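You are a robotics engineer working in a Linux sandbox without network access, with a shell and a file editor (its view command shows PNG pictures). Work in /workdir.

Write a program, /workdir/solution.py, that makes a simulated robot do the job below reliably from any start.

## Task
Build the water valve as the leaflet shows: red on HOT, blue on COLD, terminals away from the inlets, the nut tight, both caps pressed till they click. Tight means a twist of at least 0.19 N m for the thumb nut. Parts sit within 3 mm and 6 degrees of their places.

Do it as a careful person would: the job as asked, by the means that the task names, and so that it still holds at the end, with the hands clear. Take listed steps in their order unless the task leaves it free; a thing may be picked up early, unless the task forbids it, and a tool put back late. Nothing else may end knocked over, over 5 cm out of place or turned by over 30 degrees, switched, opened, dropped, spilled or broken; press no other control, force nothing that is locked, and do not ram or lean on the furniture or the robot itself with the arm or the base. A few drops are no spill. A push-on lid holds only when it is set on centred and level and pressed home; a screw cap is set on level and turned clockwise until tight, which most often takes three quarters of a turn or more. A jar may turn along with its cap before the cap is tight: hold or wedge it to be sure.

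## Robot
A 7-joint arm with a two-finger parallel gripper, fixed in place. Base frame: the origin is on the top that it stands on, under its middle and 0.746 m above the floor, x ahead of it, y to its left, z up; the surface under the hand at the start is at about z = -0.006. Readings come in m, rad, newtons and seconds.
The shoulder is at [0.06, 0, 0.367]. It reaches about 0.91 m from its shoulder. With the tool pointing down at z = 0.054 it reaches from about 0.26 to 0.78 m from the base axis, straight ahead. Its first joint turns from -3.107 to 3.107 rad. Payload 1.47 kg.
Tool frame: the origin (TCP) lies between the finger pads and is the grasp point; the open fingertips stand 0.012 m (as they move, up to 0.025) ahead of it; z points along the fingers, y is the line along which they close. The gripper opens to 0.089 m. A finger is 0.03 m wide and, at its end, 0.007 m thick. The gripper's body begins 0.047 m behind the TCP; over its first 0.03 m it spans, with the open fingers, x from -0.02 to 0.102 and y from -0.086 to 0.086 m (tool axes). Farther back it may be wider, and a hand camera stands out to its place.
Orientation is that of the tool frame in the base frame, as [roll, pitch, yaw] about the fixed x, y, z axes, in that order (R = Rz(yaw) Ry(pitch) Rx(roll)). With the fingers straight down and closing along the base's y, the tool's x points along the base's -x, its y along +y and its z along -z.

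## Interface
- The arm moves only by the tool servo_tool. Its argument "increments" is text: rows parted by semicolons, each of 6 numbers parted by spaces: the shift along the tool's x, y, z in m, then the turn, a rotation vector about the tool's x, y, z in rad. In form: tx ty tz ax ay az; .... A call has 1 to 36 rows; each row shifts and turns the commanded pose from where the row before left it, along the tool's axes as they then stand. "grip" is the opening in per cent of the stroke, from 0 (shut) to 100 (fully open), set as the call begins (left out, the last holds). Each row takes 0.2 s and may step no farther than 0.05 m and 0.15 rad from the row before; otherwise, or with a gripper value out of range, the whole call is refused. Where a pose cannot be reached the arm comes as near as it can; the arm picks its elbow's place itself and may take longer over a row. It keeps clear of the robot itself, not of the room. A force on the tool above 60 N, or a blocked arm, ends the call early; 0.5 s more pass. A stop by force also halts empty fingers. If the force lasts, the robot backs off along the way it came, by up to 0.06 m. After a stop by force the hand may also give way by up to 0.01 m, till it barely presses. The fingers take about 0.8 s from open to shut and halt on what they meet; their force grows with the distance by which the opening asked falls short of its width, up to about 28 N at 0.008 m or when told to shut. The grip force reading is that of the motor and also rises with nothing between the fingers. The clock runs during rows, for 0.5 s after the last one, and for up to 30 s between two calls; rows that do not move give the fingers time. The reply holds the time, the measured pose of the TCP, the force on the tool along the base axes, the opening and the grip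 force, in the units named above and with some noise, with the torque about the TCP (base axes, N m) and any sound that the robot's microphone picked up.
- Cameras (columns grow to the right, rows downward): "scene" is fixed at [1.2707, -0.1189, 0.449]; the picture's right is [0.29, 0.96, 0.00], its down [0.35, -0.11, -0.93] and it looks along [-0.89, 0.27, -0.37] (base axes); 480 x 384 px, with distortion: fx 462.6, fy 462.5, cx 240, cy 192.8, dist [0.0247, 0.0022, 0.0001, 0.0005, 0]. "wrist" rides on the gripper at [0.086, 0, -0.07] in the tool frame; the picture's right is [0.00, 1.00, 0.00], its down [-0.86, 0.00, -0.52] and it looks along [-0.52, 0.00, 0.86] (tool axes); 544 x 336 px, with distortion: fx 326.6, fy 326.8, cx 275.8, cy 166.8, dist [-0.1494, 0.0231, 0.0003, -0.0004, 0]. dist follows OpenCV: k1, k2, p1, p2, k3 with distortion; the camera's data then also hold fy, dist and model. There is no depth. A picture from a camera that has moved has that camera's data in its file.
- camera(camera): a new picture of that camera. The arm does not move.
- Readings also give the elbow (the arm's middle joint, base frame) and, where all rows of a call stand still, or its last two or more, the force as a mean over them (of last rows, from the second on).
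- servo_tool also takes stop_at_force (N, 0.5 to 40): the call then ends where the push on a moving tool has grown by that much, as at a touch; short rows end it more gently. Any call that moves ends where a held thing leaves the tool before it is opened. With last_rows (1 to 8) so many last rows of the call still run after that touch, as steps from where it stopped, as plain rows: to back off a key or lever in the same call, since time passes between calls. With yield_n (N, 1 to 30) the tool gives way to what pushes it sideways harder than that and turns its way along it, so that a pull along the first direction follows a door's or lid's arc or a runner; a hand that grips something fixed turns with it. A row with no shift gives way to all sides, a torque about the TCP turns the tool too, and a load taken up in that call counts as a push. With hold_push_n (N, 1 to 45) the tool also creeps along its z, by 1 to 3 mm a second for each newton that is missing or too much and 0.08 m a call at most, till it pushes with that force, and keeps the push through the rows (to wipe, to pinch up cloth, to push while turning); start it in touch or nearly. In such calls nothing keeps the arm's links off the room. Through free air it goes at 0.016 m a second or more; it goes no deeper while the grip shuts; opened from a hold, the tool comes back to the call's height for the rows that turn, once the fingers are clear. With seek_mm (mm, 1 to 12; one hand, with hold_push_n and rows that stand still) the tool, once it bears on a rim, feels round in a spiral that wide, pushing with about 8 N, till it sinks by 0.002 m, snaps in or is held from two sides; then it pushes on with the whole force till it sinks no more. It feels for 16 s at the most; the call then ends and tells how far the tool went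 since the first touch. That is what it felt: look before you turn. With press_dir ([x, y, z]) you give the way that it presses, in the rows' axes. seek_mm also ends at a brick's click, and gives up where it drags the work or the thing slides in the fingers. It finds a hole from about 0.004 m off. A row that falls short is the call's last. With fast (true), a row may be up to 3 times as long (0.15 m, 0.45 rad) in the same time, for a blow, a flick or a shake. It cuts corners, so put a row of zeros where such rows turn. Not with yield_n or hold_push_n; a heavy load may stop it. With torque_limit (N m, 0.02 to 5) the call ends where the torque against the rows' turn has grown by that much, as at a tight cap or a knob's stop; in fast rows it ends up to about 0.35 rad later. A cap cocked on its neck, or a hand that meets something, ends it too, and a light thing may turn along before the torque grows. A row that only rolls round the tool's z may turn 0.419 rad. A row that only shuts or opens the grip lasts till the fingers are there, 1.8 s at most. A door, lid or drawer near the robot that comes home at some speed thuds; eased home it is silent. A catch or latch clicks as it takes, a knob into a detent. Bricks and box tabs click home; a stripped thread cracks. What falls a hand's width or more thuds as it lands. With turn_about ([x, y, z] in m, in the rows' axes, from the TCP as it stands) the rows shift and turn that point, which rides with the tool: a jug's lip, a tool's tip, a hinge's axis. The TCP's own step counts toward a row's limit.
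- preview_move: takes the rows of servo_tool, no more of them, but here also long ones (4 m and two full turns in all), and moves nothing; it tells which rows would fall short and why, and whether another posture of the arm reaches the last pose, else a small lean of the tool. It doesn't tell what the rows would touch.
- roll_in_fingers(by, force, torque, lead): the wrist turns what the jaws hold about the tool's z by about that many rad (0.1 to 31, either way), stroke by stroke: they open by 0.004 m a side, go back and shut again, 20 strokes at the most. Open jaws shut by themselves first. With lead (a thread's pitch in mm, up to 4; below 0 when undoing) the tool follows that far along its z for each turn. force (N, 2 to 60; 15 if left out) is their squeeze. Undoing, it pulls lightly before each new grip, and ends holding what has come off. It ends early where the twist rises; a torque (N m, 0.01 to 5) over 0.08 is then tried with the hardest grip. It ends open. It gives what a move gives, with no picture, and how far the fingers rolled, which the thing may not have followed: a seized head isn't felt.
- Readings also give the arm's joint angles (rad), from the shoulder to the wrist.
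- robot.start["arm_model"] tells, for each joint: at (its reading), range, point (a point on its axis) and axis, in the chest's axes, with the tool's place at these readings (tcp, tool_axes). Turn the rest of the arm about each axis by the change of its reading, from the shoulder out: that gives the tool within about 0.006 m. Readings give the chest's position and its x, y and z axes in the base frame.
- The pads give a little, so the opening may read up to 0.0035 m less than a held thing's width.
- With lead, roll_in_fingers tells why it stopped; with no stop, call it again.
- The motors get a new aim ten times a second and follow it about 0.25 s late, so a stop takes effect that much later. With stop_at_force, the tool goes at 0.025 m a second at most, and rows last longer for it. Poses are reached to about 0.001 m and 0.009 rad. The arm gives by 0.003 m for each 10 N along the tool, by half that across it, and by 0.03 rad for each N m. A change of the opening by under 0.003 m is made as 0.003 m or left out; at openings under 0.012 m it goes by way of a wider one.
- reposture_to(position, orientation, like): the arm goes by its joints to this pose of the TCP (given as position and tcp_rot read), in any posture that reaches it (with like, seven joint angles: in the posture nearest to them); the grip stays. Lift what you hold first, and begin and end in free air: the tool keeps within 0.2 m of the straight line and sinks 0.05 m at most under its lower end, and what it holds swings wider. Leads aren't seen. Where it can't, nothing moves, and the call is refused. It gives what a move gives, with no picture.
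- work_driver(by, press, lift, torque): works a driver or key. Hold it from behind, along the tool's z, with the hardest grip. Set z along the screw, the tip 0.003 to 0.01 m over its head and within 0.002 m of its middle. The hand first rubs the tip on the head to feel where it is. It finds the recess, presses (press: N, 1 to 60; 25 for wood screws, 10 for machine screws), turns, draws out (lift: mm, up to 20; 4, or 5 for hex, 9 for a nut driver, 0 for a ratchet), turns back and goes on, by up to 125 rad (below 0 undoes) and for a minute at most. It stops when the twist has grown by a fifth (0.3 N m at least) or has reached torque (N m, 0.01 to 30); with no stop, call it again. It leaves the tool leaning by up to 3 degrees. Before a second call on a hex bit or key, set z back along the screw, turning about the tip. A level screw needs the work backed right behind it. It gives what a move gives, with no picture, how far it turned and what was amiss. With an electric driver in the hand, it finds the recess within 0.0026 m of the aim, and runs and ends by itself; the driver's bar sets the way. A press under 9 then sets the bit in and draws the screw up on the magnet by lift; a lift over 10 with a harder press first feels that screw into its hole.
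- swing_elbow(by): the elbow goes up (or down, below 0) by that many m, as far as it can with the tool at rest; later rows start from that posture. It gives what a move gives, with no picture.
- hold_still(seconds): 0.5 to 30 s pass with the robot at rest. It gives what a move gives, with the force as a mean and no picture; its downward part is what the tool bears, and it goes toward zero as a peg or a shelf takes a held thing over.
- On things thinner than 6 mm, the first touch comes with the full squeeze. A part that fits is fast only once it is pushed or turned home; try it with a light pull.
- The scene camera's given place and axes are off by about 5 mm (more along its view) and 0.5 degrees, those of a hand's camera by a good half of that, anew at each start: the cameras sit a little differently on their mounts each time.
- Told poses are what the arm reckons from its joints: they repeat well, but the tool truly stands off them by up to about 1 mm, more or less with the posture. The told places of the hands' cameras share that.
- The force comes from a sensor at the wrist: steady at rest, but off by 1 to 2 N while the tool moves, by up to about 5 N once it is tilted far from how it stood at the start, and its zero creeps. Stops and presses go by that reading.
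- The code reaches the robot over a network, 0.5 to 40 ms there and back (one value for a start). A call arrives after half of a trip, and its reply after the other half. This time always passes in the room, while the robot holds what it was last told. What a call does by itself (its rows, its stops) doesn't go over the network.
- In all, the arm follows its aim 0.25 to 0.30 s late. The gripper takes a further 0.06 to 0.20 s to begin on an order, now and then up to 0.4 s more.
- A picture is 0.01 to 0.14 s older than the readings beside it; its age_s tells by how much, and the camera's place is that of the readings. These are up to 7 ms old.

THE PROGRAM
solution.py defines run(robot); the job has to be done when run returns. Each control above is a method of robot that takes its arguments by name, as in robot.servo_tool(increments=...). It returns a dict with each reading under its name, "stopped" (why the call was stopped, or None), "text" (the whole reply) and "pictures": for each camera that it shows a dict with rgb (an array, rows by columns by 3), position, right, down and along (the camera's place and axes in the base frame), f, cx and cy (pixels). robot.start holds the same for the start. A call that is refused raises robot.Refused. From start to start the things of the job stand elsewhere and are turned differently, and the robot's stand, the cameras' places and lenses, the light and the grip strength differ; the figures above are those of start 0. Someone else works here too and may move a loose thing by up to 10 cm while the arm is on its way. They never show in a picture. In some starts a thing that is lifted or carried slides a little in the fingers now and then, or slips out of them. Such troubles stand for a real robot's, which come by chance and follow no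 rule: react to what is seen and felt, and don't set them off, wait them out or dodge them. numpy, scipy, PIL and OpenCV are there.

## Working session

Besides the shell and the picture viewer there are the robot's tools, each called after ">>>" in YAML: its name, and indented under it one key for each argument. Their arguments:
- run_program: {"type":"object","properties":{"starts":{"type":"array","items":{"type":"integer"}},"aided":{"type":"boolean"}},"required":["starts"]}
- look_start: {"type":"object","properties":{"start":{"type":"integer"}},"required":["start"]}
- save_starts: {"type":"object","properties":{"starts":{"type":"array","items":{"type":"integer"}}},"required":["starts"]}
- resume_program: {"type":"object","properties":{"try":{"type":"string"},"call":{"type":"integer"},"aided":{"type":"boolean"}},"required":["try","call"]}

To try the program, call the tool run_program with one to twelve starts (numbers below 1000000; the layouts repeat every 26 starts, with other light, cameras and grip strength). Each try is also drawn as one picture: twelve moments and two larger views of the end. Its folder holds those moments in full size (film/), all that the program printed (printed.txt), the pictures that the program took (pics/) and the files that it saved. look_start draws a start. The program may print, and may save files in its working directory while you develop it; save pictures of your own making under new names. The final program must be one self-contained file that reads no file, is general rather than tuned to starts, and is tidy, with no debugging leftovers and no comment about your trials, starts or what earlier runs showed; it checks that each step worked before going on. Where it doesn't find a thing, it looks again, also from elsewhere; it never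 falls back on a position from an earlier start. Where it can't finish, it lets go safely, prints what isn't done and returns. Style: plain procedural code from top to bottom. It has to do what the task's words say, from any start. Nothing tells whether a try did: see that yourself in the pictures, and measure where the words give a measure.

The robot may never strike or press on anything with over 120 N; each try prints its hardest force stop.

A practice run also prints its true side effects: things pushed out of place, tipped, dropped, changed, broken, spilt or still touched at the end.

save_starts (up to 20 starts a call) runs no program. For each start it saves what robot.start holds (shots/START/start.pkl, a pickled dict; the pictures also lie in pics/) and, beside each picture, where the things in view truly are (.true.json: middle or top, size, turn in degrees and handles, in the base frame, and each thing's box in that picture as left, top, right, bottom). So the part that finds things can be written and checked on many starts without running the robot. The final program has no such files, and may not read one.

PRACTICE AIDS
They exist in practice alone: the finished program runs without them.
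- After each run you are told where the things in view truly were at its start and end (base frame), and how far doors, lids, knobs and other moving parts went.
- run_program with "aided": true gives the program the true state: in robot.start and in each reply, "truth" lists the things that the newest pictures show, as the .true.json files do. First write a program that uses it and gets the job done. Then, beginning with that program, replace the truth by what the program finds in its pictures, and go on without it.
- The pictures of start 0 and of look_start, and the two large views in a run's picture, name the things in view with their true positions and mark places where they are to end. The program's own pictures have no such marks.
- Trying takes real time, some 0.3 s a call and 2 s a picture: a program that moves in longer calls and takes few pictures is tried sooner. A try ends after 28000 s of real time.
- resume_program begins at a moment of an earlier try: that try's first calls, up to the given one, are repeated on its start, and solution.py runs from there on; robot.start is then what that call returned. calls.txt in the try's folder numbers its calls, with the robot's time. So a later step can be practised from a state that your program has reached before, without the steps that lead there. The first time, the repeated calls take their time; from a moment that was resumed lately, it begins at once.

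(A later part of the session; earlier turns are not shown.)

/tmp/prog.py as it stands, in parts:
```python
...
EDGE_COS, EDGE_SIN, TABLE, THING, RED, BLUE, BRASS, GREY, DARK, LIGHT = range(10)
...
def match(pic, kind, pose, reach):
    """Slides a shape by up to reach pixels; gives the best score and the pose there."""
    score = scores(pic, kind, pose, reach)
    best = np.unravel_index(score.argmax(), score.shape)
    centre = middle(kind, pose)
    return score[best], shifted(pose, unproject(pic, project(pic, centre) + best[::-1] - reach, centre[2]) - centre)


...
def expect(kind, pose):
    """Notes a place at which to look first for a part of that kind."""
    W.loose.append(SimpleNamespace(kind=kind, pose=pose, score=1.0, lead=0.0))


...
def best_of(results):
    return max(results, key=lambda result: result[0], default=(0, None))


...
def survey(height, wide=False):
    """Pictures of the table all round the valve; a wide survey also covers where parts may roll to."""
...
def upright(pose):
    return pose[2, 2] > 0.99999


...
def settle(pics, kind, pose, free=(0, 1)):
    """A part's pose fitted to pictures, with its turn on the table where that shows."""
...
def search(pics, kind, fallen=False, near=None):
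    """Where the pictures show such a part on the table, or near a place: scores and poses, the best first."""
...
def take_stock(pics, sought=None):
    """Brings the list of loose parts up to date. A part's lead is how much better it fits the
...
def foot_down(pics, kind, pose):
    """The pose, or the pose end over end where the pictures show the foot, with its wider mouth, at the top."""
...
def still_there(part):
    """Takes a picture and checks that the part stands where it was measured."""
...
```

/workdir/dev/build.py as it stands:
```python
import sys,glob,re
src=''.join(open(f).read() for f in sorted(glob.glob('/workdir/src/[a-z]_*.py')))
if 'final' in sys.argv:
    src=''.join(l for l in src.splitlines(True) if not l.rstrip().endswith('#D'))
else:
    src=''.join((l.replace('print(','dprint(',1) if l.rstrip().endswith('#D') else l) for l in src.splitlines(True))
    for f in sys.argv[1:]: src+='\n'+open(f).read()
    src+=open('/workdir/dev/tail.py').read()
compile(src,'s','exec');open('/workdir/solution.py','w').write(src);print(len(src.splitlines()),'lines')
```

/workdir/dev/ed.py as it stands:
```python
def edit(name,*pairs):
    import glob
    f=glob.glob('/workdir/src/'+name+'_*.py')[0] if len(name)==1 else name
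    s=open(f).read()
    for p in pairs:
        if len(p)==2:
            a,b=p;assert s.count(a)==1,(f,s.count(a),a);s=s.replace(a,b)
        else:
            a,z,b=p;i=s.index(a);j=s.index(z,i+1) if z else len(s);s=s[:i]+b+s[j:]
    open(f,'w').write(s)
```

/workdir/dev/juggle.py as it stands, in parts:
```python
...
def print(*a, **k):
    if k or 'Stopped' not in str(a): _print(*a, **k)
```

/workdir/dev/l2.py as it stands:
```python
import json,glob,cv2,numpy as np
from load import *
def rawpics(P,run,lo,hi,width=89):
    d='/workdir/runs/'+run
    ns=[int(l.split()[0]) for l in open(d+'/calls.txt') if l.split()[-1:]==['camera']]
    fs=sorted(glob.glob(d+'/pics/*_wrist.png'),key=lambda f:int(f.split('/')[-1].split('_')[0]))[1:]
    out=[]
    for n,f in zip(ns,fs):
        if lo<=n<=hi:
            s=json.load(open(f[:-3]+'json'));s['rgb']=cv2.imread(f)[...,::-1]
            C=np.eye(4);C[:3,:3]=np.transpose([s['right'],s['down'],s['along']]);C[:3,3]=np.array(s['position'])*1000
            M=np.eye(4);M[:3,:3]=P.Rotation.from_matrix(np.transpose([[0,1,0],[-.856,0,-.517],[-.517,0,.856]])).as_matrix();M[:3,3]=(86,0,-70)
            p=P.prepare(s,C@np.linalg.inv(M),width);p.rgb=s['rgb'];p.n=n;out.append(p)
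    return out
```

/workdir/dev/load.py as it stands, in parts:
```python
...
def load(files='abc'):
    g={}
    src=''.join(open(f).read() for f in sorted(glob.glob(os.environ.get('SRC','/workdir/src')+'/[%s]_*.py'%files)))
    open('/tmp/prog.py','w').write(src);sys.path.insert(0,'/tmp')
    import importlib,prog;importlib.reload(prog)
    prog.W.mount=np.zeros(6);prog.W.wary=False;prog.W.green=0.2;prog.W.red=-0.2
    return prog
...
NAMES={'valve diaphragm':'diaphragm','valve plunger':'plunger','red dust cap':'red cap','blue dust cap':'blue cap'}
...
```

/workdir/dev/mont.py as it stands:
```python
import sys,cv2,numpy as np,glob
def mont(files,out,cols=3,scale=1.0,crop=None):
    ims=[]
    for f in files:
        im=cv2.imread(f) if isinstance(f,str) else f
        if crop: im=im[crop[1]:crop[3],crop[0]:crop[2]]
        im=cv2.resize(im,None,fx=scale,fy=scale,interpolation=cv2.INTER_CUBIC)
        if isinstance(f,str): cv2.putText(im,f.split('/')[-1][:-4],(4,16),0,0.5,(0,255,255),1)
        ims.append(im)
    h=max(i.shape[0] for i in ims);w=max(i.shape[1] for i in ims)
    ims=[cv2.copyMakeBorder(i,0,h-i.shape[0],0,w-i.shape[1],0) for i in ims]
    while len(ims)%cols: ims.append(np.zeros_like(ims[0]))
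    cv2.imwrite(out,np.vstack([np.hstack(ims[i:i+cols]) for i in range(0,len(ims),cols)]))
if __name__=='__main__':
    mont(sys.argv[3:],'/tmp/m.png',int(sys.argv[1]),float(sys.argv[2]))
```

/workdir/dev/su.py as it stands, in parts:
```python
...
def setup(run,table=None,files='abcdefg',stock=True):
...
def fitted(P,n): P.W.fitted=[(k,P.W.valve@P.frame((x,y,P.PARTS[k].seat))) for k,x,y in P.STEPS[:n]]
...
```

```bash
cd /workdir/dev; cat > zs.py <<'EOF'
import glob,re,numpy as np,collections
np.set_printoptions(suppress=True,linewidth=220,precision=1)
D=collections.defaultdict(list)
arr=lambda l:[np.array(x.split(),float) for x in re.findall(r'\[([-\d. e]+)\]',l)]
for f in sorted(glob.glob('/workdir/runs/0[23]*/dev.txt')):
    if f.split('/')[-2][:3]<'026': continue
    th=[]
    for l in open(f):
        w=l.split()
        if w[1]=='measured': table=arr(l)[0][2];v=arr(l)[0]
        elif w[1]=='locate': kind=l.split('locate ')[1].split(' [')[0];plain=True
        elif w[1] in('round','on'): plain=False
        elif w[1]=='grasp': a=arr(l);z=a[0][2]-a[1][2]-table;tilt=a[0][4];r=a[0][0];th=[]
        elif w[1]=='there': th.append(float(w[2]))
        elif w[1]=='held' and plain and abs(tilt)<.01: a=arr(l);D[kind].append((z,z-(a[1][2]-a[0][2]),th[-1]*100,r-np.hypot(v[0]-60,v[1])))
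for k,v in D.items():
    v=np.array(v);print('%-14s'%k,len(v),'first',np.percentile(v[:,0],(0,10,50,90,100)),'final',np.percentile(v[:,1],(0,10,50,90,100)),'there',np.percentile(v[:,2],(0,10,50)), 'slope',np.polyfit(v[:,3],v[:,1],1)[0]*100)
EOF
python3 zs.py
```

```text
diaphragm      79 first [-2.6 -0.5  0.8  1.7  3.5] final [-2.3 -0.1  0.5  0.9  2.3] there [55.  67.8 78. ] slope -0.0032323739370910738
plunger        77 first [-2.1 -0.6  0.7  1.5  2.7] final [-2.7  0.3  0.7  1.1  1.3] there [43.  56.8 69. ] slope -0.015770216012281412
guide tube     76 first [-3.1 -0.3  1.3  2.2  2.9] final [-1.4  0.4  0.8  1.4  1.9] there [47. 58. 66.] slope -0.05664376197870093
red solenoid   49 first [-0.4  0.2  0.9  1.8  3.4] final [-0.2  0.1  0.5  1.1  2.8] there [44.  60.4 66. ] slope -0.03938756763892199
blue solenoid  41 first [-1.5  0.6  1.3  2.4  3. ] final [-0.2  0.   0.6  1.3  1.4] there [50. 58. 67.] slope -0.06440164758896941
yoke plate     31 first [12.2 12.6 13.  13.8 14.1] final [12.2 12.4 12.8 13.1 13.4] there [44. 79. 87.] slope 0.015172293641351456
thumb nut      37 first [-0.3  0.1  0.7  1.3  1.9] final [-0.1  0.3  0.5  0.9  1.1] there [79.  82.6 88. ] slope -0.024763223619220984
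inlet screen   67 first [-0.5 -0.1  1.2  2.7  3.6] final [-0.2  0.1  0.6  1.2  3.3] there [35.  53.6 64. ] slope 0.09933442166079377
red cap        35 first [-1.6 -0.2  0.5  0.9  1.1] final [-0.4 -0.1  0.2  0.4  0.9] there [69. 82. 87.] slope 0.0002009577018291415
blue cap       34 first [-0.9 -0.3  0.5  1.1  1.7] final [-0.3 -0.1  0.2  0.6  1.7] there [58.  66.9 80. ] slope 0.028416476239991786
```

```bash
cd /workdir/dev; cp -r ../src src_v3; cat > e.py <<'EOF'
from ed import edit
edit('a',("REVERSIBLE = ('plunger', 'yoke plate')\n","REVERSIBLE = ('plunger', 'yoke plate')\nSHINY = ('plunger', 'inlet screen')\n"))
edit('c',("""    pic = SimpleNamespace(told=told, focal=""","""    pic = SimpleNamespace(told=told, as_taken=True, focal="""),
("""layers=layers.astype(np.int8)))""","""layers=layers.astype(np.int8), as_taken=False))"""),
("""    around = 0.4 + 0.6 * shares.pop(TABLE, 1)
""","""    bare = shares.pop(TABLE, 1)
"""),
("""    return np.sqrt(np.maximum(edge, 0) * colour * around)
""","""    if kind in SHINY and pic.as_taken:
        # Steel with bare table all round takes on its colour. Only a fallen part lies against something.
        colour = np.minimum(colour * np.maximum(0.4 + 1.4 * bare ** 3, bool(W.astray)), 1)
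    return np.sqrt(np.maximum(edge, 0) * colour * (0.4 + 0.6 * bare))
"""))
edit('e',("""    pose = foot_down(pics, kind, settle(pics, kind, part.pose, (0, 1, 2)))
    if kind not in W.astray and upright(pose) and part.score > 0.55 and part.lead > 0.05 and abs(pose - part.pose)[2, 3] < 4.5:
""","""    pose = foot_down(pics, kind, part.pose)
    rise = (settle(pics, kind, pose, (0, 1, 2)) - pose)[2, 3]
    if kind not in W.astray and upright(pose) and part.score > 0.55 and part.lead > 0.05 and abs(rise) < 4.5:
"""),
("""    if score < 0.7 and len(pics) > 3:
""","""    if score < 0.7 and len(pics) > 3 and W.astray:
"""),
("""        if height:
            take_stock(survey(height, wide=height == 300 or last_round), kind)
        if height == 300:
            expect(kind, W.valve)
        if last_round:
            empty = []
""","""        if last_round:
            W.astray.add(kind)
            empty = []
        if height:
            take_stock(survey(height, wide=height == 300 or last_round), kind)
        if height == 300:
            expect(kind, W.valve)
"""),
("""            if score > enough:
""","""            if score > enough and (W.astray or upright(pose) or score > enough + 0.12):
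"""))
edit('f',("""part.kind, part.pose)
    print('  there'""","""part.kind, part.pose, 4)
    print('  there'"""),
("    if score < 0.2:\n","    if score < 0.22:\n"),
("""    pose = settle(pics + [still_there(part)], kind, part.pose, (0, 1, 2))
""","""    pics = pics + [still_there(part)]
    fits = [settle(pics, kind, guess, (0, 1, 2)) for guess in (part.pose, match(pics[-1], kind, part.pose, 8)[1])]
    pose = max(fits, key=lambda fitted: sum(match(pic, kind, fitted, 0)[0] for pic in pics))
"""))
EOF
python3 e.py; sed -i 's/prog.W.wary=False;/prog.W.wary=False;prog.W.astray=set();/' load.py; python3 build.py
export OMP_NUM_THREADS=1 OPENBLAS_NUM_THREADS=1
cat > q5.py <<'EOF'
from su import *
import sys
for run in sys.argv[1:]:
    P,W=setup(run)
    for k in ('plunger','inlet screen','thumb nut','diaphragm','guide tube'): print(run,k,[(p.pose[:2,3].round().tolist(),round(float(p.score),2),round(float(p.lead),2)) for p in W.loose if p.kind==k][:4])
EOF
python3 q5.py 033_start96 033_start94 & (python3 q2.py | cut -c1-250) ; wait
```

```text
1555 lines
valve 0.7
leaflet [ 40. 180.] 0.2
valve [469.45 -31.49  -0.5 ] 1.144645264537864 mount [-1.67  1.22  1.53 -3.47  5.27 -3.82]
033_start96 plunger [([842.0, -421.0], 0.65, 0.65), ([321.0, -220.0], 0.59, 0.59), ([180.0, 61.0], 0.49, 0.49), ([994.0, 269.0], 0.42, 0.42)]
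033_start96 inlet screen [([274.0, -181.0], 0.66, 0.66), ([485.0, -226.0], 0.65, 0.65), ([167.0, 20.0], 0.52, -0.14), ([337.0, -47.0], 0.41, -0.3)]
033_start96 thumb nut [([710.0, 45.0], 0.88, 0.3), ([165.0, 18.0], 0.46, -0.2), ([663.0, -115.0], 0.44, -0.28), ([512.0, 57.0], 0.44, -0.34)]
033_start96 diaphragm [([475.0, -173.0], 0.78, 0.34), ([517.0, 61.0], 0.77, 0.34), ([711.0, 48.0], 0.57, -0.3), ([160.0, 24.0], 0.47, -0.19)]
033_start96 guide tube [([329.0, -48.0], 0.71, 0.3), ([164.0, 20.0], 0.66, 0.14), ([706.0, 47.0], 0.38, -0.5), ([611.0, -82.0], 0.36, -0.37)]
valve 0.13
valve 0.65
leaflet [-55. 185.] 0.03
valve [336.4  289.08  -5.8 ] 2.4009060593571805 mount [ 3.93  3.05  3.92  5.51  0.9  -2.72]
033_start94 plunger [([374.0, 197.0], 0.62, 0.62), ([166.0, 398.0], 0.51, 0.51), ([312.0, 5.0], 0.49, -0.11), ([353.0, 368.0], 0.46, -0.32)]
033_start94 inlet screen [([354.0, 371.0], 0.78, 0.32), ([305.0, -4.0], 0.6, 0.11), ([252.0, 36.0], 0.44, -0.25), ([316.0, 99.0], 0.43, -0.28)]
033_start94 thumb nut [([596.0, 373.0], 0.76, 0.26), ([211.0, 405.0], 0.49, -0.24), ([535.0, 431.0], 0.49, -0.31), ([475.0, 403.0], 0.48, -0.32)]
033_start94 diaphragm [([338.0, 163.0], 0.76, 0.36), ([208.0, 410.0], 0.73, 0.24), ([594.0, 373.0], 0.49, -0.26), ([244.0, 40.0], 0.46, -0.23)]
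033_start94 guide tube [([316.0, 91.0], 0.71, 0.27), ([245.0, 37.0], 0.68, 0.23), ([175.0, 331.0], 0.37, -0.1), ([474.0, 494.0], 0.33, -0.01)]Traceback (most recent call last):
  File "/workdir/dev/q2.py", line 15, in <module>
    P,W=setup('033_start94',(337,289),3,-5.6)
        ~~~~~^^^^^^^^^^^^^^^^^^^^^^^^^^^^^^^^
  File "/workdir/dev/q2.py", line 4, in setup
    P=load(files);W=P.W
  File "/workdir/dev/load.py", line 7, in load
    prog.W.mount=np.zeros(6);prog.W.wary=False;prog.W.astray=set();prog.W.green=0.2;prog.W.red=-0.2
    ^^^^^^
AttributeError: module 'prog' has no attribute 'W'
```

```bash
cd /workdir/dev; export OMP_NUM_THREADS=1 OPENBLAS_NUM_THREADS=1; python3 q2.py | cut -c1-250; cat > q6.py <<'EOF'
from su import *
P,W=setup('033_start97',stock=False);fitted(P,7)
pics={p.n:p for p in rawpics(P,'033_start97',375,494,89)};pics.update({p.n:p for p in rawpics(P,'033_start97',375,494,45) if p.told[2,3]<150})
kind='blue solenoid';ims=[]
for ns in ((375,380,386,389),(394,399,405,408),(413,418,424,427),(432,437,443,408),(480,485,491,494)):
    g=[pics[n] for n in ns];s,pose=P.best_of(P.search(g[:2],kind))
    fits = [P.settle(g, kind, guess, (0, 1, 2)) for guess in (pose, P.match(g[-1], kind, pose, 8)[1])]
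    print(pose[:3,3],[(f[:3,3],round(float(sum(P.match(p, kind, f, 0)[0] for p in g)),2)) for f in fits])
EOF
python3 q6.py
```

```text
leaflet [-55. 185.] 0.03
[336.4  289.08  -5.6 ] [ 3.92  3.13  3.76  5.46  0.95 -2.78]
[(np.float32(0.46), array([255.99, 102.39,  -5.6 ]), array([0., 0., 1.])), (np.float32(0.56), array([246.25,  94.06,   3.8 ]), array([0.9 , 0.43, 0.  ]))]
any 0.52464646 [247.99  94.1    1.69] [0.6  0.53 0.61]
[(np.float64(0.46), array([255.99, 102.39,  -5.6 ]), array([0., 0., 1.])), (np.float64(0.56), array([246.25,  94.06,   3.8 ]), array([0.9 , 0.43, 0.  ]))]
any 0.5246464610099792 [247.99  94.1    1.69] [0.6  0.53 0.61]
[np.float32(0.53), np.float32(0.51), np.float32(0.5), np.float32(0.49), np.float32(0.54), np.float32(0.63), np.float32(0.57), np.float32(0.55), np.float32(0.54)]
[np.float32(0.56), np.float32(0.6), np.float32(0.55), np.float32(0.52), np.float32(0.61), np.float32(0.62), np.float32(0.58), np.float32(0.54), np.float32(0.41)]
[(np.float32(0.48), array([257.89,  99.46,  -5.6 ]), array([0., 0., 1.])), (np.float32(0.56), array([246.22,  94.04,   3.8 ]), array([0.9 , 0.43, 0.  ]))]
any 0.5612356 [246.71  93.91   4.07] [0.89 0.45 0.03]
[(np.float64(0.48), array([257.89,  99.46,  -5.6 ]), array([0., 0., 1.])), (np.float64(0.56), array([246.22,  94.04,   3.8 ]), array([0.9 , 0.43, 0.  ]))]
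any 0.5612356066703796 [246.71  93.91   4.07] [0.89 0.45 0.03]
[np.float32(0.54), np.float32(0.54), np.float32(0.48), np.float32(0.51), np.float32(0.56), np.float32(0.62), np.float32(0.55), np.float32(0.58), np.float32(0.53)]
[np.float32(0.57), np.float32(0.62), np.float32(0.55), np.float32(0.62), np.float32(0.56), np.float32(0.64), np.float32(0.59), np.float32(0.54), np.float32(0.4)]
valve 0.51
leaflet [ 70. 175.] -0.22
valve [393.85 316.13  -0.9 ] 4.3539091551212135 mount [ -0.01  -0.13   3.25  -3.27   9.26 -16.78]
[394.47  95.45  -0.9 ] [(array([394.71,  95.43,  -0.67]), 2.09), (array([396.59,  94.99,   0.3 ]), 2.41)]
[394.46  95.7   -0.9 ] [(array([394.9 ,  95.44,  -1.1 ]), 2.1), (array([396.14,  94.06,  -0.21]), 2.34)]
[394.51  95.34  -0.9 ] [(array([395.01,  95.44,  -0.2 ]), 2.28), (array([396.33,  94.92,   0.17]), 2.52)]
[393.03  96.54  -0.9 ] [(array([393.11,  96.62,  -1.16]), 1.49), (array([396.42,  94.4 ,  -0.44]), 2.33)]
[535.4   69.74  -0.9 ] [(array([535.94,  69.71,  -0.81]), 2.78), (array([535.93,  69.7 ,  -0.82]), 2.85)]
```

>>> run_program:
  starts: [94,96,97,99,100,101,102,103]
  aided: true

```text
start 94: the program ran to its end; ended at 1045 s after 593 calls; force stops 0; side effects: none; picture: runs/034_start94/film.png
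truly, at the start (base frame, m): valve diaphragm middle [0.21, 0.41, 0.003], turned -6.0 degrees; valve plunger middle [0.166, 0.398, 0.01], turned -112.0 degrees; guide tube middle [0.316, 0.092, 0.022], turned 44.0 degrees; red solenoid middle [0.592, 0.235, 0.007], turned 10.0 degrees; inlet screen middle [0.305, -0.004, 0.005], turned -73.0 degrees; valve diaphragm middle [0.339, 0.163, 0.003], turned -67.0 degrees; valve plunger middle [0.374, 0.197, 0.01], turned 45.0 degrees; guide tube middle [0.246, 0.039, 0.022], turned -174.0 degrees; blue solenoid middle [0.47, 0.148, 0.007], turned 119.0 degrees; inlet screen middle [0.355, 0.371, 0.005], turned 34.0 degrees; yoke plate middle [0.507, 0.418, 0.008], turned 26.0 degrees; red dust cap middle [0.489, 0.294, 0.007], turned 94.0 degrees; blue dust cap middle [0.623, 0.081, 0.007], turned -17.0 degrees; thumb nut middle [0.596, 0.372, 0.003], turned -127.0 degrees
truly, at the end (base frame, m): guide tube middle [0.308, 0.288, 0.061], turned 52.0 degrees; red solenoid middle [0.307, 0.295, 0.065], turned 5.0 degrees; guide tube middle [0.366, 0.29, 0.061], turned -159.0 degrees; blue solenoid middle [0.366, 0.297, 0.065], turned 5.0 degrees; yoke plate middle [0.337, 0.289, 0.08], turned 2.0 degrees; red dust cap middle [0.31, 0.236, 0.057], turned 157.0 degrees; blue dust cap middle [0.368, 0.238, 0.057], turned 66.0 degrees; thumb nut middle [0.337, 0.289, 0.09], turned -128.0 degrees; plate rest middle [0.507, 0.418, 0.0], turned 26.0 degrees; plunger holder middle [0.15, 0.33, 0.001], turned 2.0 degrees; leaflet middle [0.269, 0.562, 0.127], turned 4.0 degrees
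All parts are fitted.
real 1140 cpu 65 mem 270

start 96: the program ran to its end; ended at 1156 s after 692 calls; force stops 0; side effects: none; picture: runs/034_start96/film.png
truly, at the start (base frame, m): 
truly, at the end (base frame, m): 
All parts are fitted.
real 1294 cpu 69 mem 273

start 97: the program ran to its end; ended at 997 s after 592 calls; force stops 0; side effects: none; picture: runs/034_start97/film.png
truly, at the start (base frame, m): 
truly, at the end (base frame, m): 
All parts are fitted.
real 1063 cpu 68 mem 264

start 99: the program ran to its end; ended at 1044 s after 621 calls; force stops 0; side effects: none; picture: runs/034_start99/film.png
truly, at the start (base frame, m): valve diaphragm middle [0.305, 0.372, 0.004], turned 30.0 degrees; valve plunger middle [0.616, 0.272, 0.011], turned -164.0 degrees; guide tube middle [0.527, 0.076, 0.023], turned 132.0 degrees; red solenoid middle [0.681, -0.06, 0.008], turned 150.0 degrees; inlet screen middle [0.399, 0.235, 0.006], turned 25.0 degrees; valve diaphragm middle [0.325, 0.085, 0.004], turned 179.0 degrees; valve plunger middle [0.504, 0.129, 0.011], turned -177.0 degrees; guide tube middle [0.405, 0.084, 0.023], turned -110.0 degrees; blue solenoid middle [0.512, 0.323, 0.008], turned -62.0 degrees; inlet screen middle [0.358, 0.129, 0.006], turned 126.0 degrees; yoke plate middle [0.762, 0.17, 0.009], turned 20.0 degrees; red dust cap middle [0.818, 0.276, 0.008], turned 161.0 degrees; blue dust cap middle [0.867, 0.045, 0.008], turned -170.0 degrees; thumb nut middle [0.544, -0.033, 0.004], turned 109.0 degrees; plunger holder middle [0.339, 0.293, 0.011], turned -5.0 degrees; leaflet middle [0.613, 0.464, 0.128], turned -6.0 degrees
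truly, at the end (base frame, m): guide tube middle [0.49, 0.23, 0.062], turned 137.0 degrees; red solenoid middle [0.491, 0.237, 0.066], turned -3.0 degrees; guide tube middle [0.548, 0.224, 0.062], turned -103.0 degrees; blue solenoid middle [0.548, 0.232, 0.066], turned -4.0 degrees; yoke plate middle [0.519, 0.227, 0.08], turned -5.0 degrees; red dust cap middle [0.485, 0.179, 0.058], turned -138.0 degrees; blue dust cap middle [0.543, 0.173, 0.058], turned -89.0 degrees; thumb nut middle [0.519, 0.228, 0.09], turned 56.0 degrees; plate rest middle [0.762, 0.17, 0.001], turned 20.0 degrees; plunger holder middle [0.339, 0.293, 0.011], turned -5.0 degrees; leaflet middle [0.613, 0.464, 0.128], turned -6.0 degrees
All parts are fitted.
real 1101 cpu 63 mem 277

start 100: the program ran to its end; ended at 1043 s after 670 calls; force stops 0; side effects: none; picture: runs/034_start100/film.png
truly, at the start (base frame, m): valve diaphragm middle [0.363, 0.404, 0.002], turned 178.0 degrees; valve plunger middle [0.168, 0.318, 0.01], turned -129.0 degrees; guide tube middle [0.155, 0.442, 0.021], turned 38.0 degrees; red solenoid middle [0.656, 0.198, 0.007], turned 68.0 degrees; inlet screen middle [0.141, 0.374, 0.005], turned -84.0 degrees; valve diaphragm middle [0.481, 0.387, 0.002], turned 178.0 degrees; valve plunger middle [0.592, 0.264, 0.01], turned -150.0 degrees; guide tube middle [0.288, 0.245, 0.021], turned 90.0 degrees; blue solenoid middle [0.557, 0.072, 0.007], turned 5.0 degrees; inlet screen middle [0.422, 0.402, 0.005], turned -19.0 degrees; yoke plate middle [0.622, 0.348, 0.007], turned -24.0 degrees; red dust cap middle [0.735, 0.421, 0.007], turned 133.0 degrees; blue dust cap middle [0.788, 0.145, 0.007], turned -173.0 degrees; thumb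 nut middle [0.514, 0.164, 0.002], turned -56.0 degrees; plunger holder middle [0.247, 0.341, 0.001], turned 3.0 degrees
truly, at the end (base frame, m): 
red cap: it slipped out of the fingers; trying again
red cap: the fingers can not get at it; trying again
red cap: the fingers can not get at it; trying again
red cap: the fingers can not get at it; trying again
red cap: the fingers can not get at it; trying again
red cap: the fingers can not get at it; trying again
red cap: the fingers can not get at it; trying again
red cap: the fingers can not get at it; trying again
red cap: the fingers can not get at it; trying again
red cap: the fingers can not get at it; trying again
Stopped: it went wrong too often. Not fitted: red cap, blue cap
real 1077 cpu 76 mem 316

start 101: the program ran to its end; ended at 1024 s after 561 calls; force stops 0; side effects: none; picture: runs/034_start101/film.png
truly, at the start (base frame, m): valve diaphragm middle [0.429, 0.17, 0.003], turned -132.0 degrees; valve plunger middle [0.603, 0.179, 0.011], turned 101.0 degrees; guide tube middle [0.29, 0.274, 0.022], turned 32.0 degrees; red solenoid middle [0.568, 0.395, 0.008], turned 96.0 degrees; inlet screen middle [0.23, 0.229, 0.006], turned 45.0 degrees; valve diaphragm middle [0.361, 0.249, 0.003], turned -100.0 degrees; valve plunger middle [0.237, 0.421, 0.011], turned -70.0 degrees; guide tube middle [0.425, 0.113, 0.022], turned 126.0 degrees; blue solenoid middle [0.647, 0.137, 0.008], turned -18.0 degrees; inlet screen middle [0.306, 0.194, 0.006], turned -174.0 degrees; yoke plate middle [0.741, 0.372, 0.008], turned 12.0 degrees; red dust cap middle [0.607, 0.022, 0.008], turned 130.0 degrees; blue dust cap middle [0.655, 0.248, 0.008], turned -78.0 degrees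; thumb nut middle [0.487, 0.068, 0.003], turned -151.0 degrees; plunger holder middle [0.332, 0.329, 0.002], turned 1.0 degrees
truly, at the end (base frame, m): guide tube middle [0.489, 0.283, 0.061], turned 5.0 degrees; red solenoid middle [0.489, 0.29, 0.065], turned 1.0 degrees; guide tube middle [0.547, 0.283, 0.061], turned 127.0 degrees; blue solenoid middle [0.547, 0.291, 0.065], turned 1.0 degrees; yoke plate middle [0.518, 0.283, 0.08], turned 0.0 degrees; red dust cap middle [0.489, 0.23, 0.058], turned -139.0 degrees; blue dust cap middle [0.547, 0.231, 0.058], turned -7.0 degrees; thumb nut middle [0.517, 0.283, 0.09], turned 158.0 degrees; plunger holder middle [0.332, 0.329, 0.002], turned 1.0 degrees; plate rest middle [0.741, 0.372, 0.001], turned 12.0 degrees; leaflet middle [0.507, 0.559, 0.127], turned -9.0 degrees
All parts are fitted.
real 1117 cpu 72 mem 263

start 102: the program ran to its end; ended at 1011 s after 609 calls; force stops 0; side effects: none; picture: runs/034_start102/film.png
truly, at the start (base frame, m): valve diaphragm middle [0.099, 0.31, 0.004], turned 86.0 degrees; valve plunger middle [0.612, 0.329, 0.011], turned 123.0 degrees; guide tube middle [0.368, 0.209, 0.023], turned -165.0 degrees; red solenoid middle [0.727, 0.258, 0.008], turned 7.0 degrees; inlet screen middle [0.518, 0.339, 0.007], turned 137.0 degrees; valve diaphragm middle [0.287, 0.369, 0.004], turned 55.0 degrees; valve plunger middle [0.205, 0.196, 0.011], turned 69.0 degrees; guide tube middle [0.633, 0.288, 0.023], turned -93.0 degrees; blue solenoid middle [0.802, 0.279, 0.008], turned 148.0 degrees; inlet screen middle [0.471, 0.328, 0.007], turned -105.0 degrees; yoke plate middle [0.682, 0.357, 0.009], turned -10.0 degrees; red dust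 cap middle [0.572, 0.368, 0.008], turned 164.0 degrees; blue dust cap middle [0.684, 0.064, 0.008], turned 50.0 degrees; thumb nut middle [0.598, 0.136, 0.004], turned -25.0 degrees
truly, at the end (base frame, m): 
All parts are fitted.
real 1071 cpu 70 mem 264

start 103: the program ran to its end; ended at 1115 s after 617 calls; force stops 0; side effects: none; picture: runs/034_start103/film.png
truly, at the start (base frame, m): 
truly, at the end (base frame, m): 
All parts are fitted.
real 1207 cpu 78 mem 270
```

```bash
cd /workdir/dev; grep -n -A40 'locate red cap' ../runs/034_start100/dev.txt | head -60 | cut -c1-200; cat chk.py | head -40; cat sy.py
```

```text
125:#491 locate red cap [735. 420.] 0.93 [736.   420.     1.     0.94   0.19]
126-#491     mouth [ 0.9 10.6]
127-#491     mouth [ 0.9 10.6]
128-#491   ends 1.28
129-#491 grasp 8.4 polar [784.81   3.7   24.73  -0.03  -0.45] grip [-3.71  0.   32.23] yaw -2.62 [32. 45.] -0.45 148
130-#500   there 0.97
131-#503   there 0.93
132-#504   held [-4.03 -0.05 32.37] [-3.82 -0.23 32.18] [-3.82  0.02 32.18] [-0. -0.] 31.5
133-#506 set down [540.  40.  -6.] [481.66   3.22  24.76   0.    -0.45]
134-#509 SETBACK it slipped out of the fingers
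135:#518 locate red cap [726. 296.] 1.0 None
136-#548 on valve red cap 0.0 False
137:#580 locate red cap [856. 335.] 0.88 [857.   334.     1.     0.94   0.06]
138-#580     mouth [ 0.82 13.75]
139-#580     mouth [ 0.81 13.67]
140-#580   ends -0.38
141-#580   round 2 0.94 [  0.     0.     1.   856.52 334.32  -5.9 ]
142-#580     mouth [ 0.81 13.7 ]
143-#580     mouth [ 0.81 13.65]
144-#580   ends -0.38
145-#580 SETBACK the fingers can not get at it
146:#591 locate red cap [856. 334.] 0.88 [857.   334.     1.     0.94   0.06]
147-#591     mouth [ 0.82 13.7 ]
148-#591     mouth [ 0.81 13.65]
149-#591   ends -0.38
150-#591   round 2 0.94 [  0.     0.     1.   856.56 334.31  -5.9 ]
151-#591     mouth [ 0.81 13.7 ]
152-#591     mouth [ 0.81 13.65]
153-#591   ends -0.38
154-#591 SETBACK the fingers can not get at it
155:#602 locate red cap [856. 334.] 0.82 [857.   334.     1.     0.93   0.04]
156-#602     mouth [ 0.82 13.75]
157-#602     mouth [ 0.81 13.67]
158-#602   ends -0.38
159-#602   round 2 0.93 [  0.     0.     1.   856.55 334.34  -5.9 ]
160-#602     mouth [ 0.82 13.7 ]
161-#602     mouth [ 0.81 13.65]
162-#602   ends -0.38
163-#602 SETBACK the fingers can not get at it
164:#613 locate red cap [856. 334.] 0.75 [856.   335.     1.     0.95   0.07]
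165-#613     mouth [ 0.82 13.75]
166-#613     mouth [ 0.81 13.67]
167-#613   ends -0.38
168-#613   round 2 0.96 [  0.     0.     1.   856.41 334.52  -5.9 ]
169-#613     mouth [ 0.82 13.7 ]
170-#613     mouth [ 0.81 13.65]
171-#613   ends -0.38
172-#613 SETBACK the fingers can not get at it
173:#624 locate red cap [856. 334.] 0.72 [857.   335.     1.     0.94   0.06]
174-#624     mouth [ 0.82 13.72]
175-#624     mouth [ 0.81 13.67]
176-#624   ends -0.38
177-#624   round 2 0.94 [  0.     0.     1.   856.6  334.58  -5.9 ]
178-#624     mouth [ 0.81 13.7 ]
179-#624     mouth [ 0.81 13.62]
180-#624   ends -0.38
181-#624 SETBACK the fingers can not get at it
182:#635 locate red cap [856. 334.] 0.64 [856.   335.     1.     0.95   0.07]
183-#635     mouth [ 0.82 13.75]
184-#635     mouth [ 0.81 13.67]
import pickle,sys,numpy as np,glob
T={'valve diaphragm':[(-29,0,44.5),(29,0,44.5)],'valve plunger':[(-29,0,55),(29,0,55)],'guide tube':[(-29,0,66.5),(29,0,66.5)],'red solenoid':[(-29,7.5,70.7)],'blue solenoid':[(29,7.5,70.7)],'yoke plate':[(0,0,85.2)],'thumb nut':[(0,0,95.2)],'inlet screen':[(-29,-52,61.3),(29,-52,61.3)],'red dust cap':[(-29,-52,62.8)],'blue dust cap':[(29,-52,62.8)]}
for d in sorted(sum([glob.glob('/workdir/runs/'+a+'/log.pkl') for a in sys.argv[1:]],[])):
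  L,st=pickle.load(open(d,'rb'));V=st['valve'];vy=np.degrees(np.arctan2(V[1,0],V[0,0]));last={};slips=[]
  for i,(n,name,k,q,stk,_) in enumerate(L):
    if 'left the tool' in (q.get('stopped') or ''): slips.append('%d:%s'%(n,'<'.join(s.split(':')[0] for s in stk[1:4])))
    for t in q.get('truth') or []:
      if t['name'] in T:
        p=(np.array(t['centre'])*1000-V[:3,3])@V[:3,:3]
        for j,g in enumerate(T[t['name']]):
          if np.linalg.norm((p-g)[:2])<12 and abs(p-g)[2]<8: last[t['name'],j]=(np.linalg.norm(p-g),(t['yaw']-vy+180)%360-180,t['tilt'])
  bad=[]
  for nm in T:
    for j in range(len(T[nm])):
      if (nm,j) not in last: bad.append(nm+' MISSING');continue
      e,y,t=last[nm,j]
      if e>2.2 or t>3 or ('sol' in nm and abs(y)>3): bad.append('%s e%.1f y%.0f t%d'%(nm,e,y,t))
  print(d[14:-8],bad[:5],'rolls',[k['torque'] for n,name,k,q,*_ in L if name=='roll_in_fingers'][2:],slips)
import pickle,sys,numpy as np,glob
for d in sorted(sum([glob.glob('/workdir/runs/'+a+'/log.pkl') for a in sys.argv[1:]],[])):
  L,st=pickle.load(open(d,'rb'));V=st['valve'];vy=np.degrees(np.arctan2(V[1,0],V[0,0]))
  for nm in ('red sol','blue sol'):
    out=[];last=None
    for n,name,k,q,stk,_ in L:
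      for t in q.get('truth') or []:
        if nm in t['name']:
          p=(np.array(t['centre'])*1000-V[:3,3])@V[:3,:3];y=round((t['yaw']-vy+180)%360-180)
          if abs(p[0])<40 and abs(p[1])<15 and 65<p[2]<125 and y!=last:
            out.append('%s%d:%d'%([s.split(':')[0] for s in stk if not s.startswith(('servo','slide','swing','set_f'))][0][:5],n,y));last=y
    if out: print(d[14:-8],nm[:3],*out[:16])
```

View /workdir/runs/034_start100/film.png

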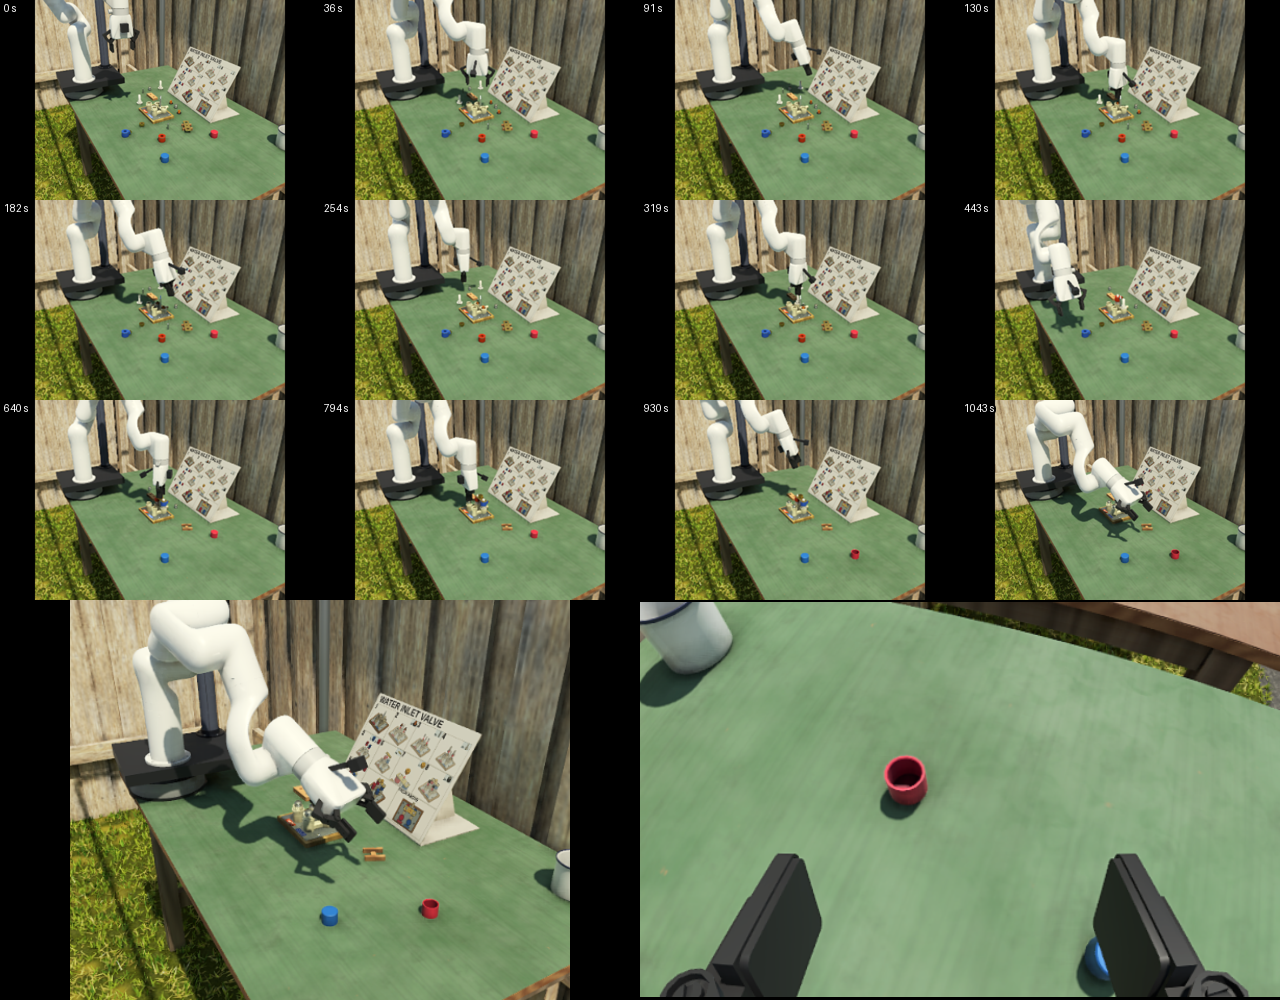

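```bash
cd /workdir/dev; cat > sl.py <<'EOF'
import pickle,sys,numpy as np,glob
from load import NAMES
np.set_printoptions(suppress=True,linewidth=220,precision=0)
for d in sorted(glob.glob('/workdir/runs/*/log.pkl')):
  if d.split('/')[-2][:3] in ('030','031'): continue
  try: L,st=pickle.load(open(d,'rb'))
  except Exception: continue
  for i,l in enumerate(L):
    n,name,k,q,stk=l[:5]
    if 'left the tool' in (q.get('stopped') or ''):
      before={};held=None
      cam=[m for m in L[:i] if m[1]=='camera'][-1];j=L.index(cam) if 0 else cam[0]-1
      pos=[m for m in L[:j] if 'position' in m[3]][-1][3]['position']
      tr=cam[3].get('truth') or []
      if not tr: print(d[14:-8],n,'no truth','<'.join(s.split(':')[0] for s in stk[:4]),np.array(q['position'])*1000);continue
      t=min(tr,key=lambda t:np.linalg.norm(np.subtract(t['centre'],pos)))
      others=[o['centre'] for m in L[:i] for o in m[3].get('truth') or [] if o['name']==t['name'] and np.linalg.norm(np.subtract(o['centre'],t['centre']))>.003]
      after=[o for m in L[i+1:i+200] for o in m[3].get('truth') or [] if o['name']==t['name'] and all(np.linalg.norm(np.subtract(o['centre'],c))>.003 for c in others)]
      p=np.array(q['position'])*1000
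      print(d[14:-8],n,t['name'],'<'.join(s.split(':')[0] for s in stk[:4]),'at',p,'dt %.1f'%(q['time_s']-[m for m in L[:j] if 'position' in m[3]][-1][3]['time_s']),'from',np.array(t['centre'][:2])*1000,'->',after and (np.array(after[0]['centre'])*1000,after[0]['tilt'],round(np.linalg.norm(np.array(after[0]['centre'][:2])*1000-p[:2]))))
EOF
python3 sl.py | cut -c1-230; python3 sy.py '034*' '029*' | cut -c1-200; grep askew ../runs/034*/dev.txt | cut -c12-
```

```text
015_start6 114 valve diaphragm swing<travel<line_up<fit at [434.   8. 174.] dt 4.8 from [362. 128.] -> (array([493.,  19.,   5.]), 0, 60)
015_start6 177 valve plunger servo<slide<take<fetch at [330. 189.  98.] dt 2.3 from [334. 193.] -> (array([340., 215.,   0.]), 90, 28)
015_start9 143 valve diaphragm servo<slide<travel<line_up at [ 424. -333.  175.] dt 3.3 from [ 420. -330.] -> (array([ 460., -372.,    8.]), 180, 54)
016_start1 82 valve diaphragm servo<slide<recover<do_step at [472. 262. 170.] dt 5.3 from [475. 264.] -> (array([465., 237.,   2.]), 111, 25)
016_start2 783 red solenoid servo<slide<take<fetch at [687. 149.  89.] dt 2.1 from [703. 144.] -> (array([691., 180.,   4.]), 0, 31)
016_start2 808 red solenoid servo<slide<set_down<do_step at [699.   5.  88.] dt 6.2 from [691. 180.] -> (array([595.,  79.,   4.]), 90, 128)
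016_start2 912 red solenoid servo<slide<take<fetch at [713.  28.  87.] dt 2.2 from [713.  12.] -> (array([695., 120.,   4.]), 0, 93)
016_start2 1664 no truth servo<slide<travel<set_down [656.   8. 164.]
023_start36 109 valve diaphragm servo<slide<take<take at [472.  66.  66.] dt 3.8 from [468.  66.] -> (array([484.,  70.,   2.]), 0, 13)
026_start45 343 no truth swing<travel<line_up<fit [430. 224. 177.]
026_start47 390 yoke plate servo<slide<take<fetch at [726. 157.  73.] dt 2.4 from [762. 170.] -> (array([761., 170.,   9.]), 0, 37)
026_start49 297 red solenoid servo<slide<take<fetch at [664. 366.  59.] dt 1.9 from [661. 366.] -> (array([665., 372.,   8.]), 0, 6)
026_start50 332 red solenoid servo<slide<take<fetch at [724. 243.  70.] dt 2.0 from [727. 258.] -> (array([721., 225.,   8.]), 0, 18)
026_start51 299 no truth servo<slide<take<fetch [ 524. -120.   58.]
026_start51 346 no truth servo<slide<travel<line_up [ 523. -119.  168.]
026_start51 1122 no truth servo<slide<travel<line_up [ 513. -122.   93.]
026_start51 1363 blue dust cap servo<slide<recover<do_step at [524. 215. 168.] dt 6.3 from [522. 216.] -> (array([506., 268.,   5.]), 180, 56)
027_start50 367 blue solenoid swing<travel<set_down<fetch at [729. 142. 180.] dt 10.0 from [802. 279.] -> (array([740.,  15.,   8.]), 0, 128)
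027_start57 460 thumb nut servo<slide<touch_top<fit at [ 543. -140.  149.] dt 426.8 from [ 545. -143.] -> []
027_start61 488 thumb nut servo<slide<recover<do_step at [451. -18. 143.] dt 186.7 from [453. -18.] -> []
027_start61 617 thumb nut servo<slide<recover<do_step at [453. -18. 140.] dt 5.1 from [452. -17.] -> (array([452., -17.,  95.]), 0, 1)
027_start61 793 thumb nut servo<slide<take<fetch at [453. -17. 142.] dt 4.4 from [452. -17.] -> (array([452., -17.,  95.]), 0, 1)
027_start61 1416 thumb nut servo<slide<take<fetch at [453. -17. 135.] dt 4.4 from [452. -17.] -> (array([452., -17.,  95.]), 0, 1)
027_start61 1606 thumb nut servo<slide<recover<do_step at [452. -17. 142.] dt 5.1 from [452. -17.] -> (array([452., -17.,  95.]), 0, 1)
027_start61 1754 thumb nut servo<slide<take<fetch at [453. -18. 143.] dt 4.2 from [452. -17.] -> (array([452., -17.,  95.]), 0, 1)
027_start61 1947 thumb nut servo<slide<take<fetch at [453. -17. 142.] dt 4.3 from [452. -17.] -> (array([452., -17.,  95.]), 0, 1)
028_start62 334 red solenoid servo<slide<travel<line_up at [543.  64. 169.] dt 7.4 from [556.  53.] -> (array([514., 122.,   7.]), 90, 65)
034_start100 509 red dust cap swing<travel<set_down<fetch at [726. 296. 177.] dt 9.7 from [735. 421.] -> []
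029_start67 red line_276:0 touch283:-1 touch386:0 tight426:1 tight427:0
029_start67 blu line_318:-2 squar342:1 tight424:0 tight426:3 tight427:1
029_start68 red line_313:0
029_start68 blu line_357:0
029_start69 red line_276:-1
029_start69 blu line_352:-1 lower398:0 touch402:-1 tight440:0 tight442:1 tight443:0
029_start70 red trave445:0 trave625:1
029_start70 blu trave445:-1 trave625:1
029_start71 red trave370:-1
029_start71 blu trave370:0
029_start72 red line_275:1 tight408:0
029_start72 blu line_317:1
029_start73 red line_278:-2 squar302:1 tight430:2
029_start73 blu line_338:1
029_start74 red line_303:-1 touch310:0 tight436:1 tight437:0
029_start74 blu line_345:0 tight434:-1 tight436:0 tight437:-1
034_start100 red line_276:0
034_start100 blu line_318:0
034_start101 red line_276:0 let_g368:1 tight412:0
034_start101 blu line_320:0
034_start102 red trave315:1 trave475:2
034_start102 blu trave380:0 trave475:1
034_start103 red trave329:0
034_start103 blu trave360:0 trave493:2
034_start94 red line_319:0 tight448:1 tight451:3
034_start94 blu line_361:0 tight448:1 tight451:2 tight453:3
034_start96 red trave472:2 trave658:3
034_start96 blu trave472:0
034_start97 red trave373:0 trave555:-2
034_start97 blu trave373:0 trave555:1
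034_start99 red line_279:1 tight409:3
034_start99 blu line_321:0 tight408:2
_start100/dev.txt:#293   askew -0.3 0.52
_start100/dev.txt:#335   askew -0.3 0.49
_start101/dev.txt:#295   askew -0.2 0.53
_start101/dev.txt:#337   askew -0.3 0.48
_start102/dev.txt:#294   askew 3.5 0.53
_start102/dev.txt:#312   askew -1.0 0.53
_start102/dev.txt:#388   askew -0.6 0.49
_start103/dev.txt:#326   askew -0.9 0.53
_start103/dev.txt:#368   askew -1.0 0.52
_start94/dev.txt:#336   askew -0.2 0.47
_start94/dev.txt:#378   askew -0.6 0.47
_start96/dev.txt:#409   askew 1.7 0.54
_start96/dev.txt:#451   askew 8.2 0.55
_start96/dev.txt:#469   askew 0.2 0.55
_start97/dev.txt:#328   askew -0.6 0.49
_start97/dev.txt:#370   askew -1.3 0.38
_start99/dev.txt:#296   askew 0.2 0.49
_start99/dev.txt:#338   askew -1.3 0.46
```

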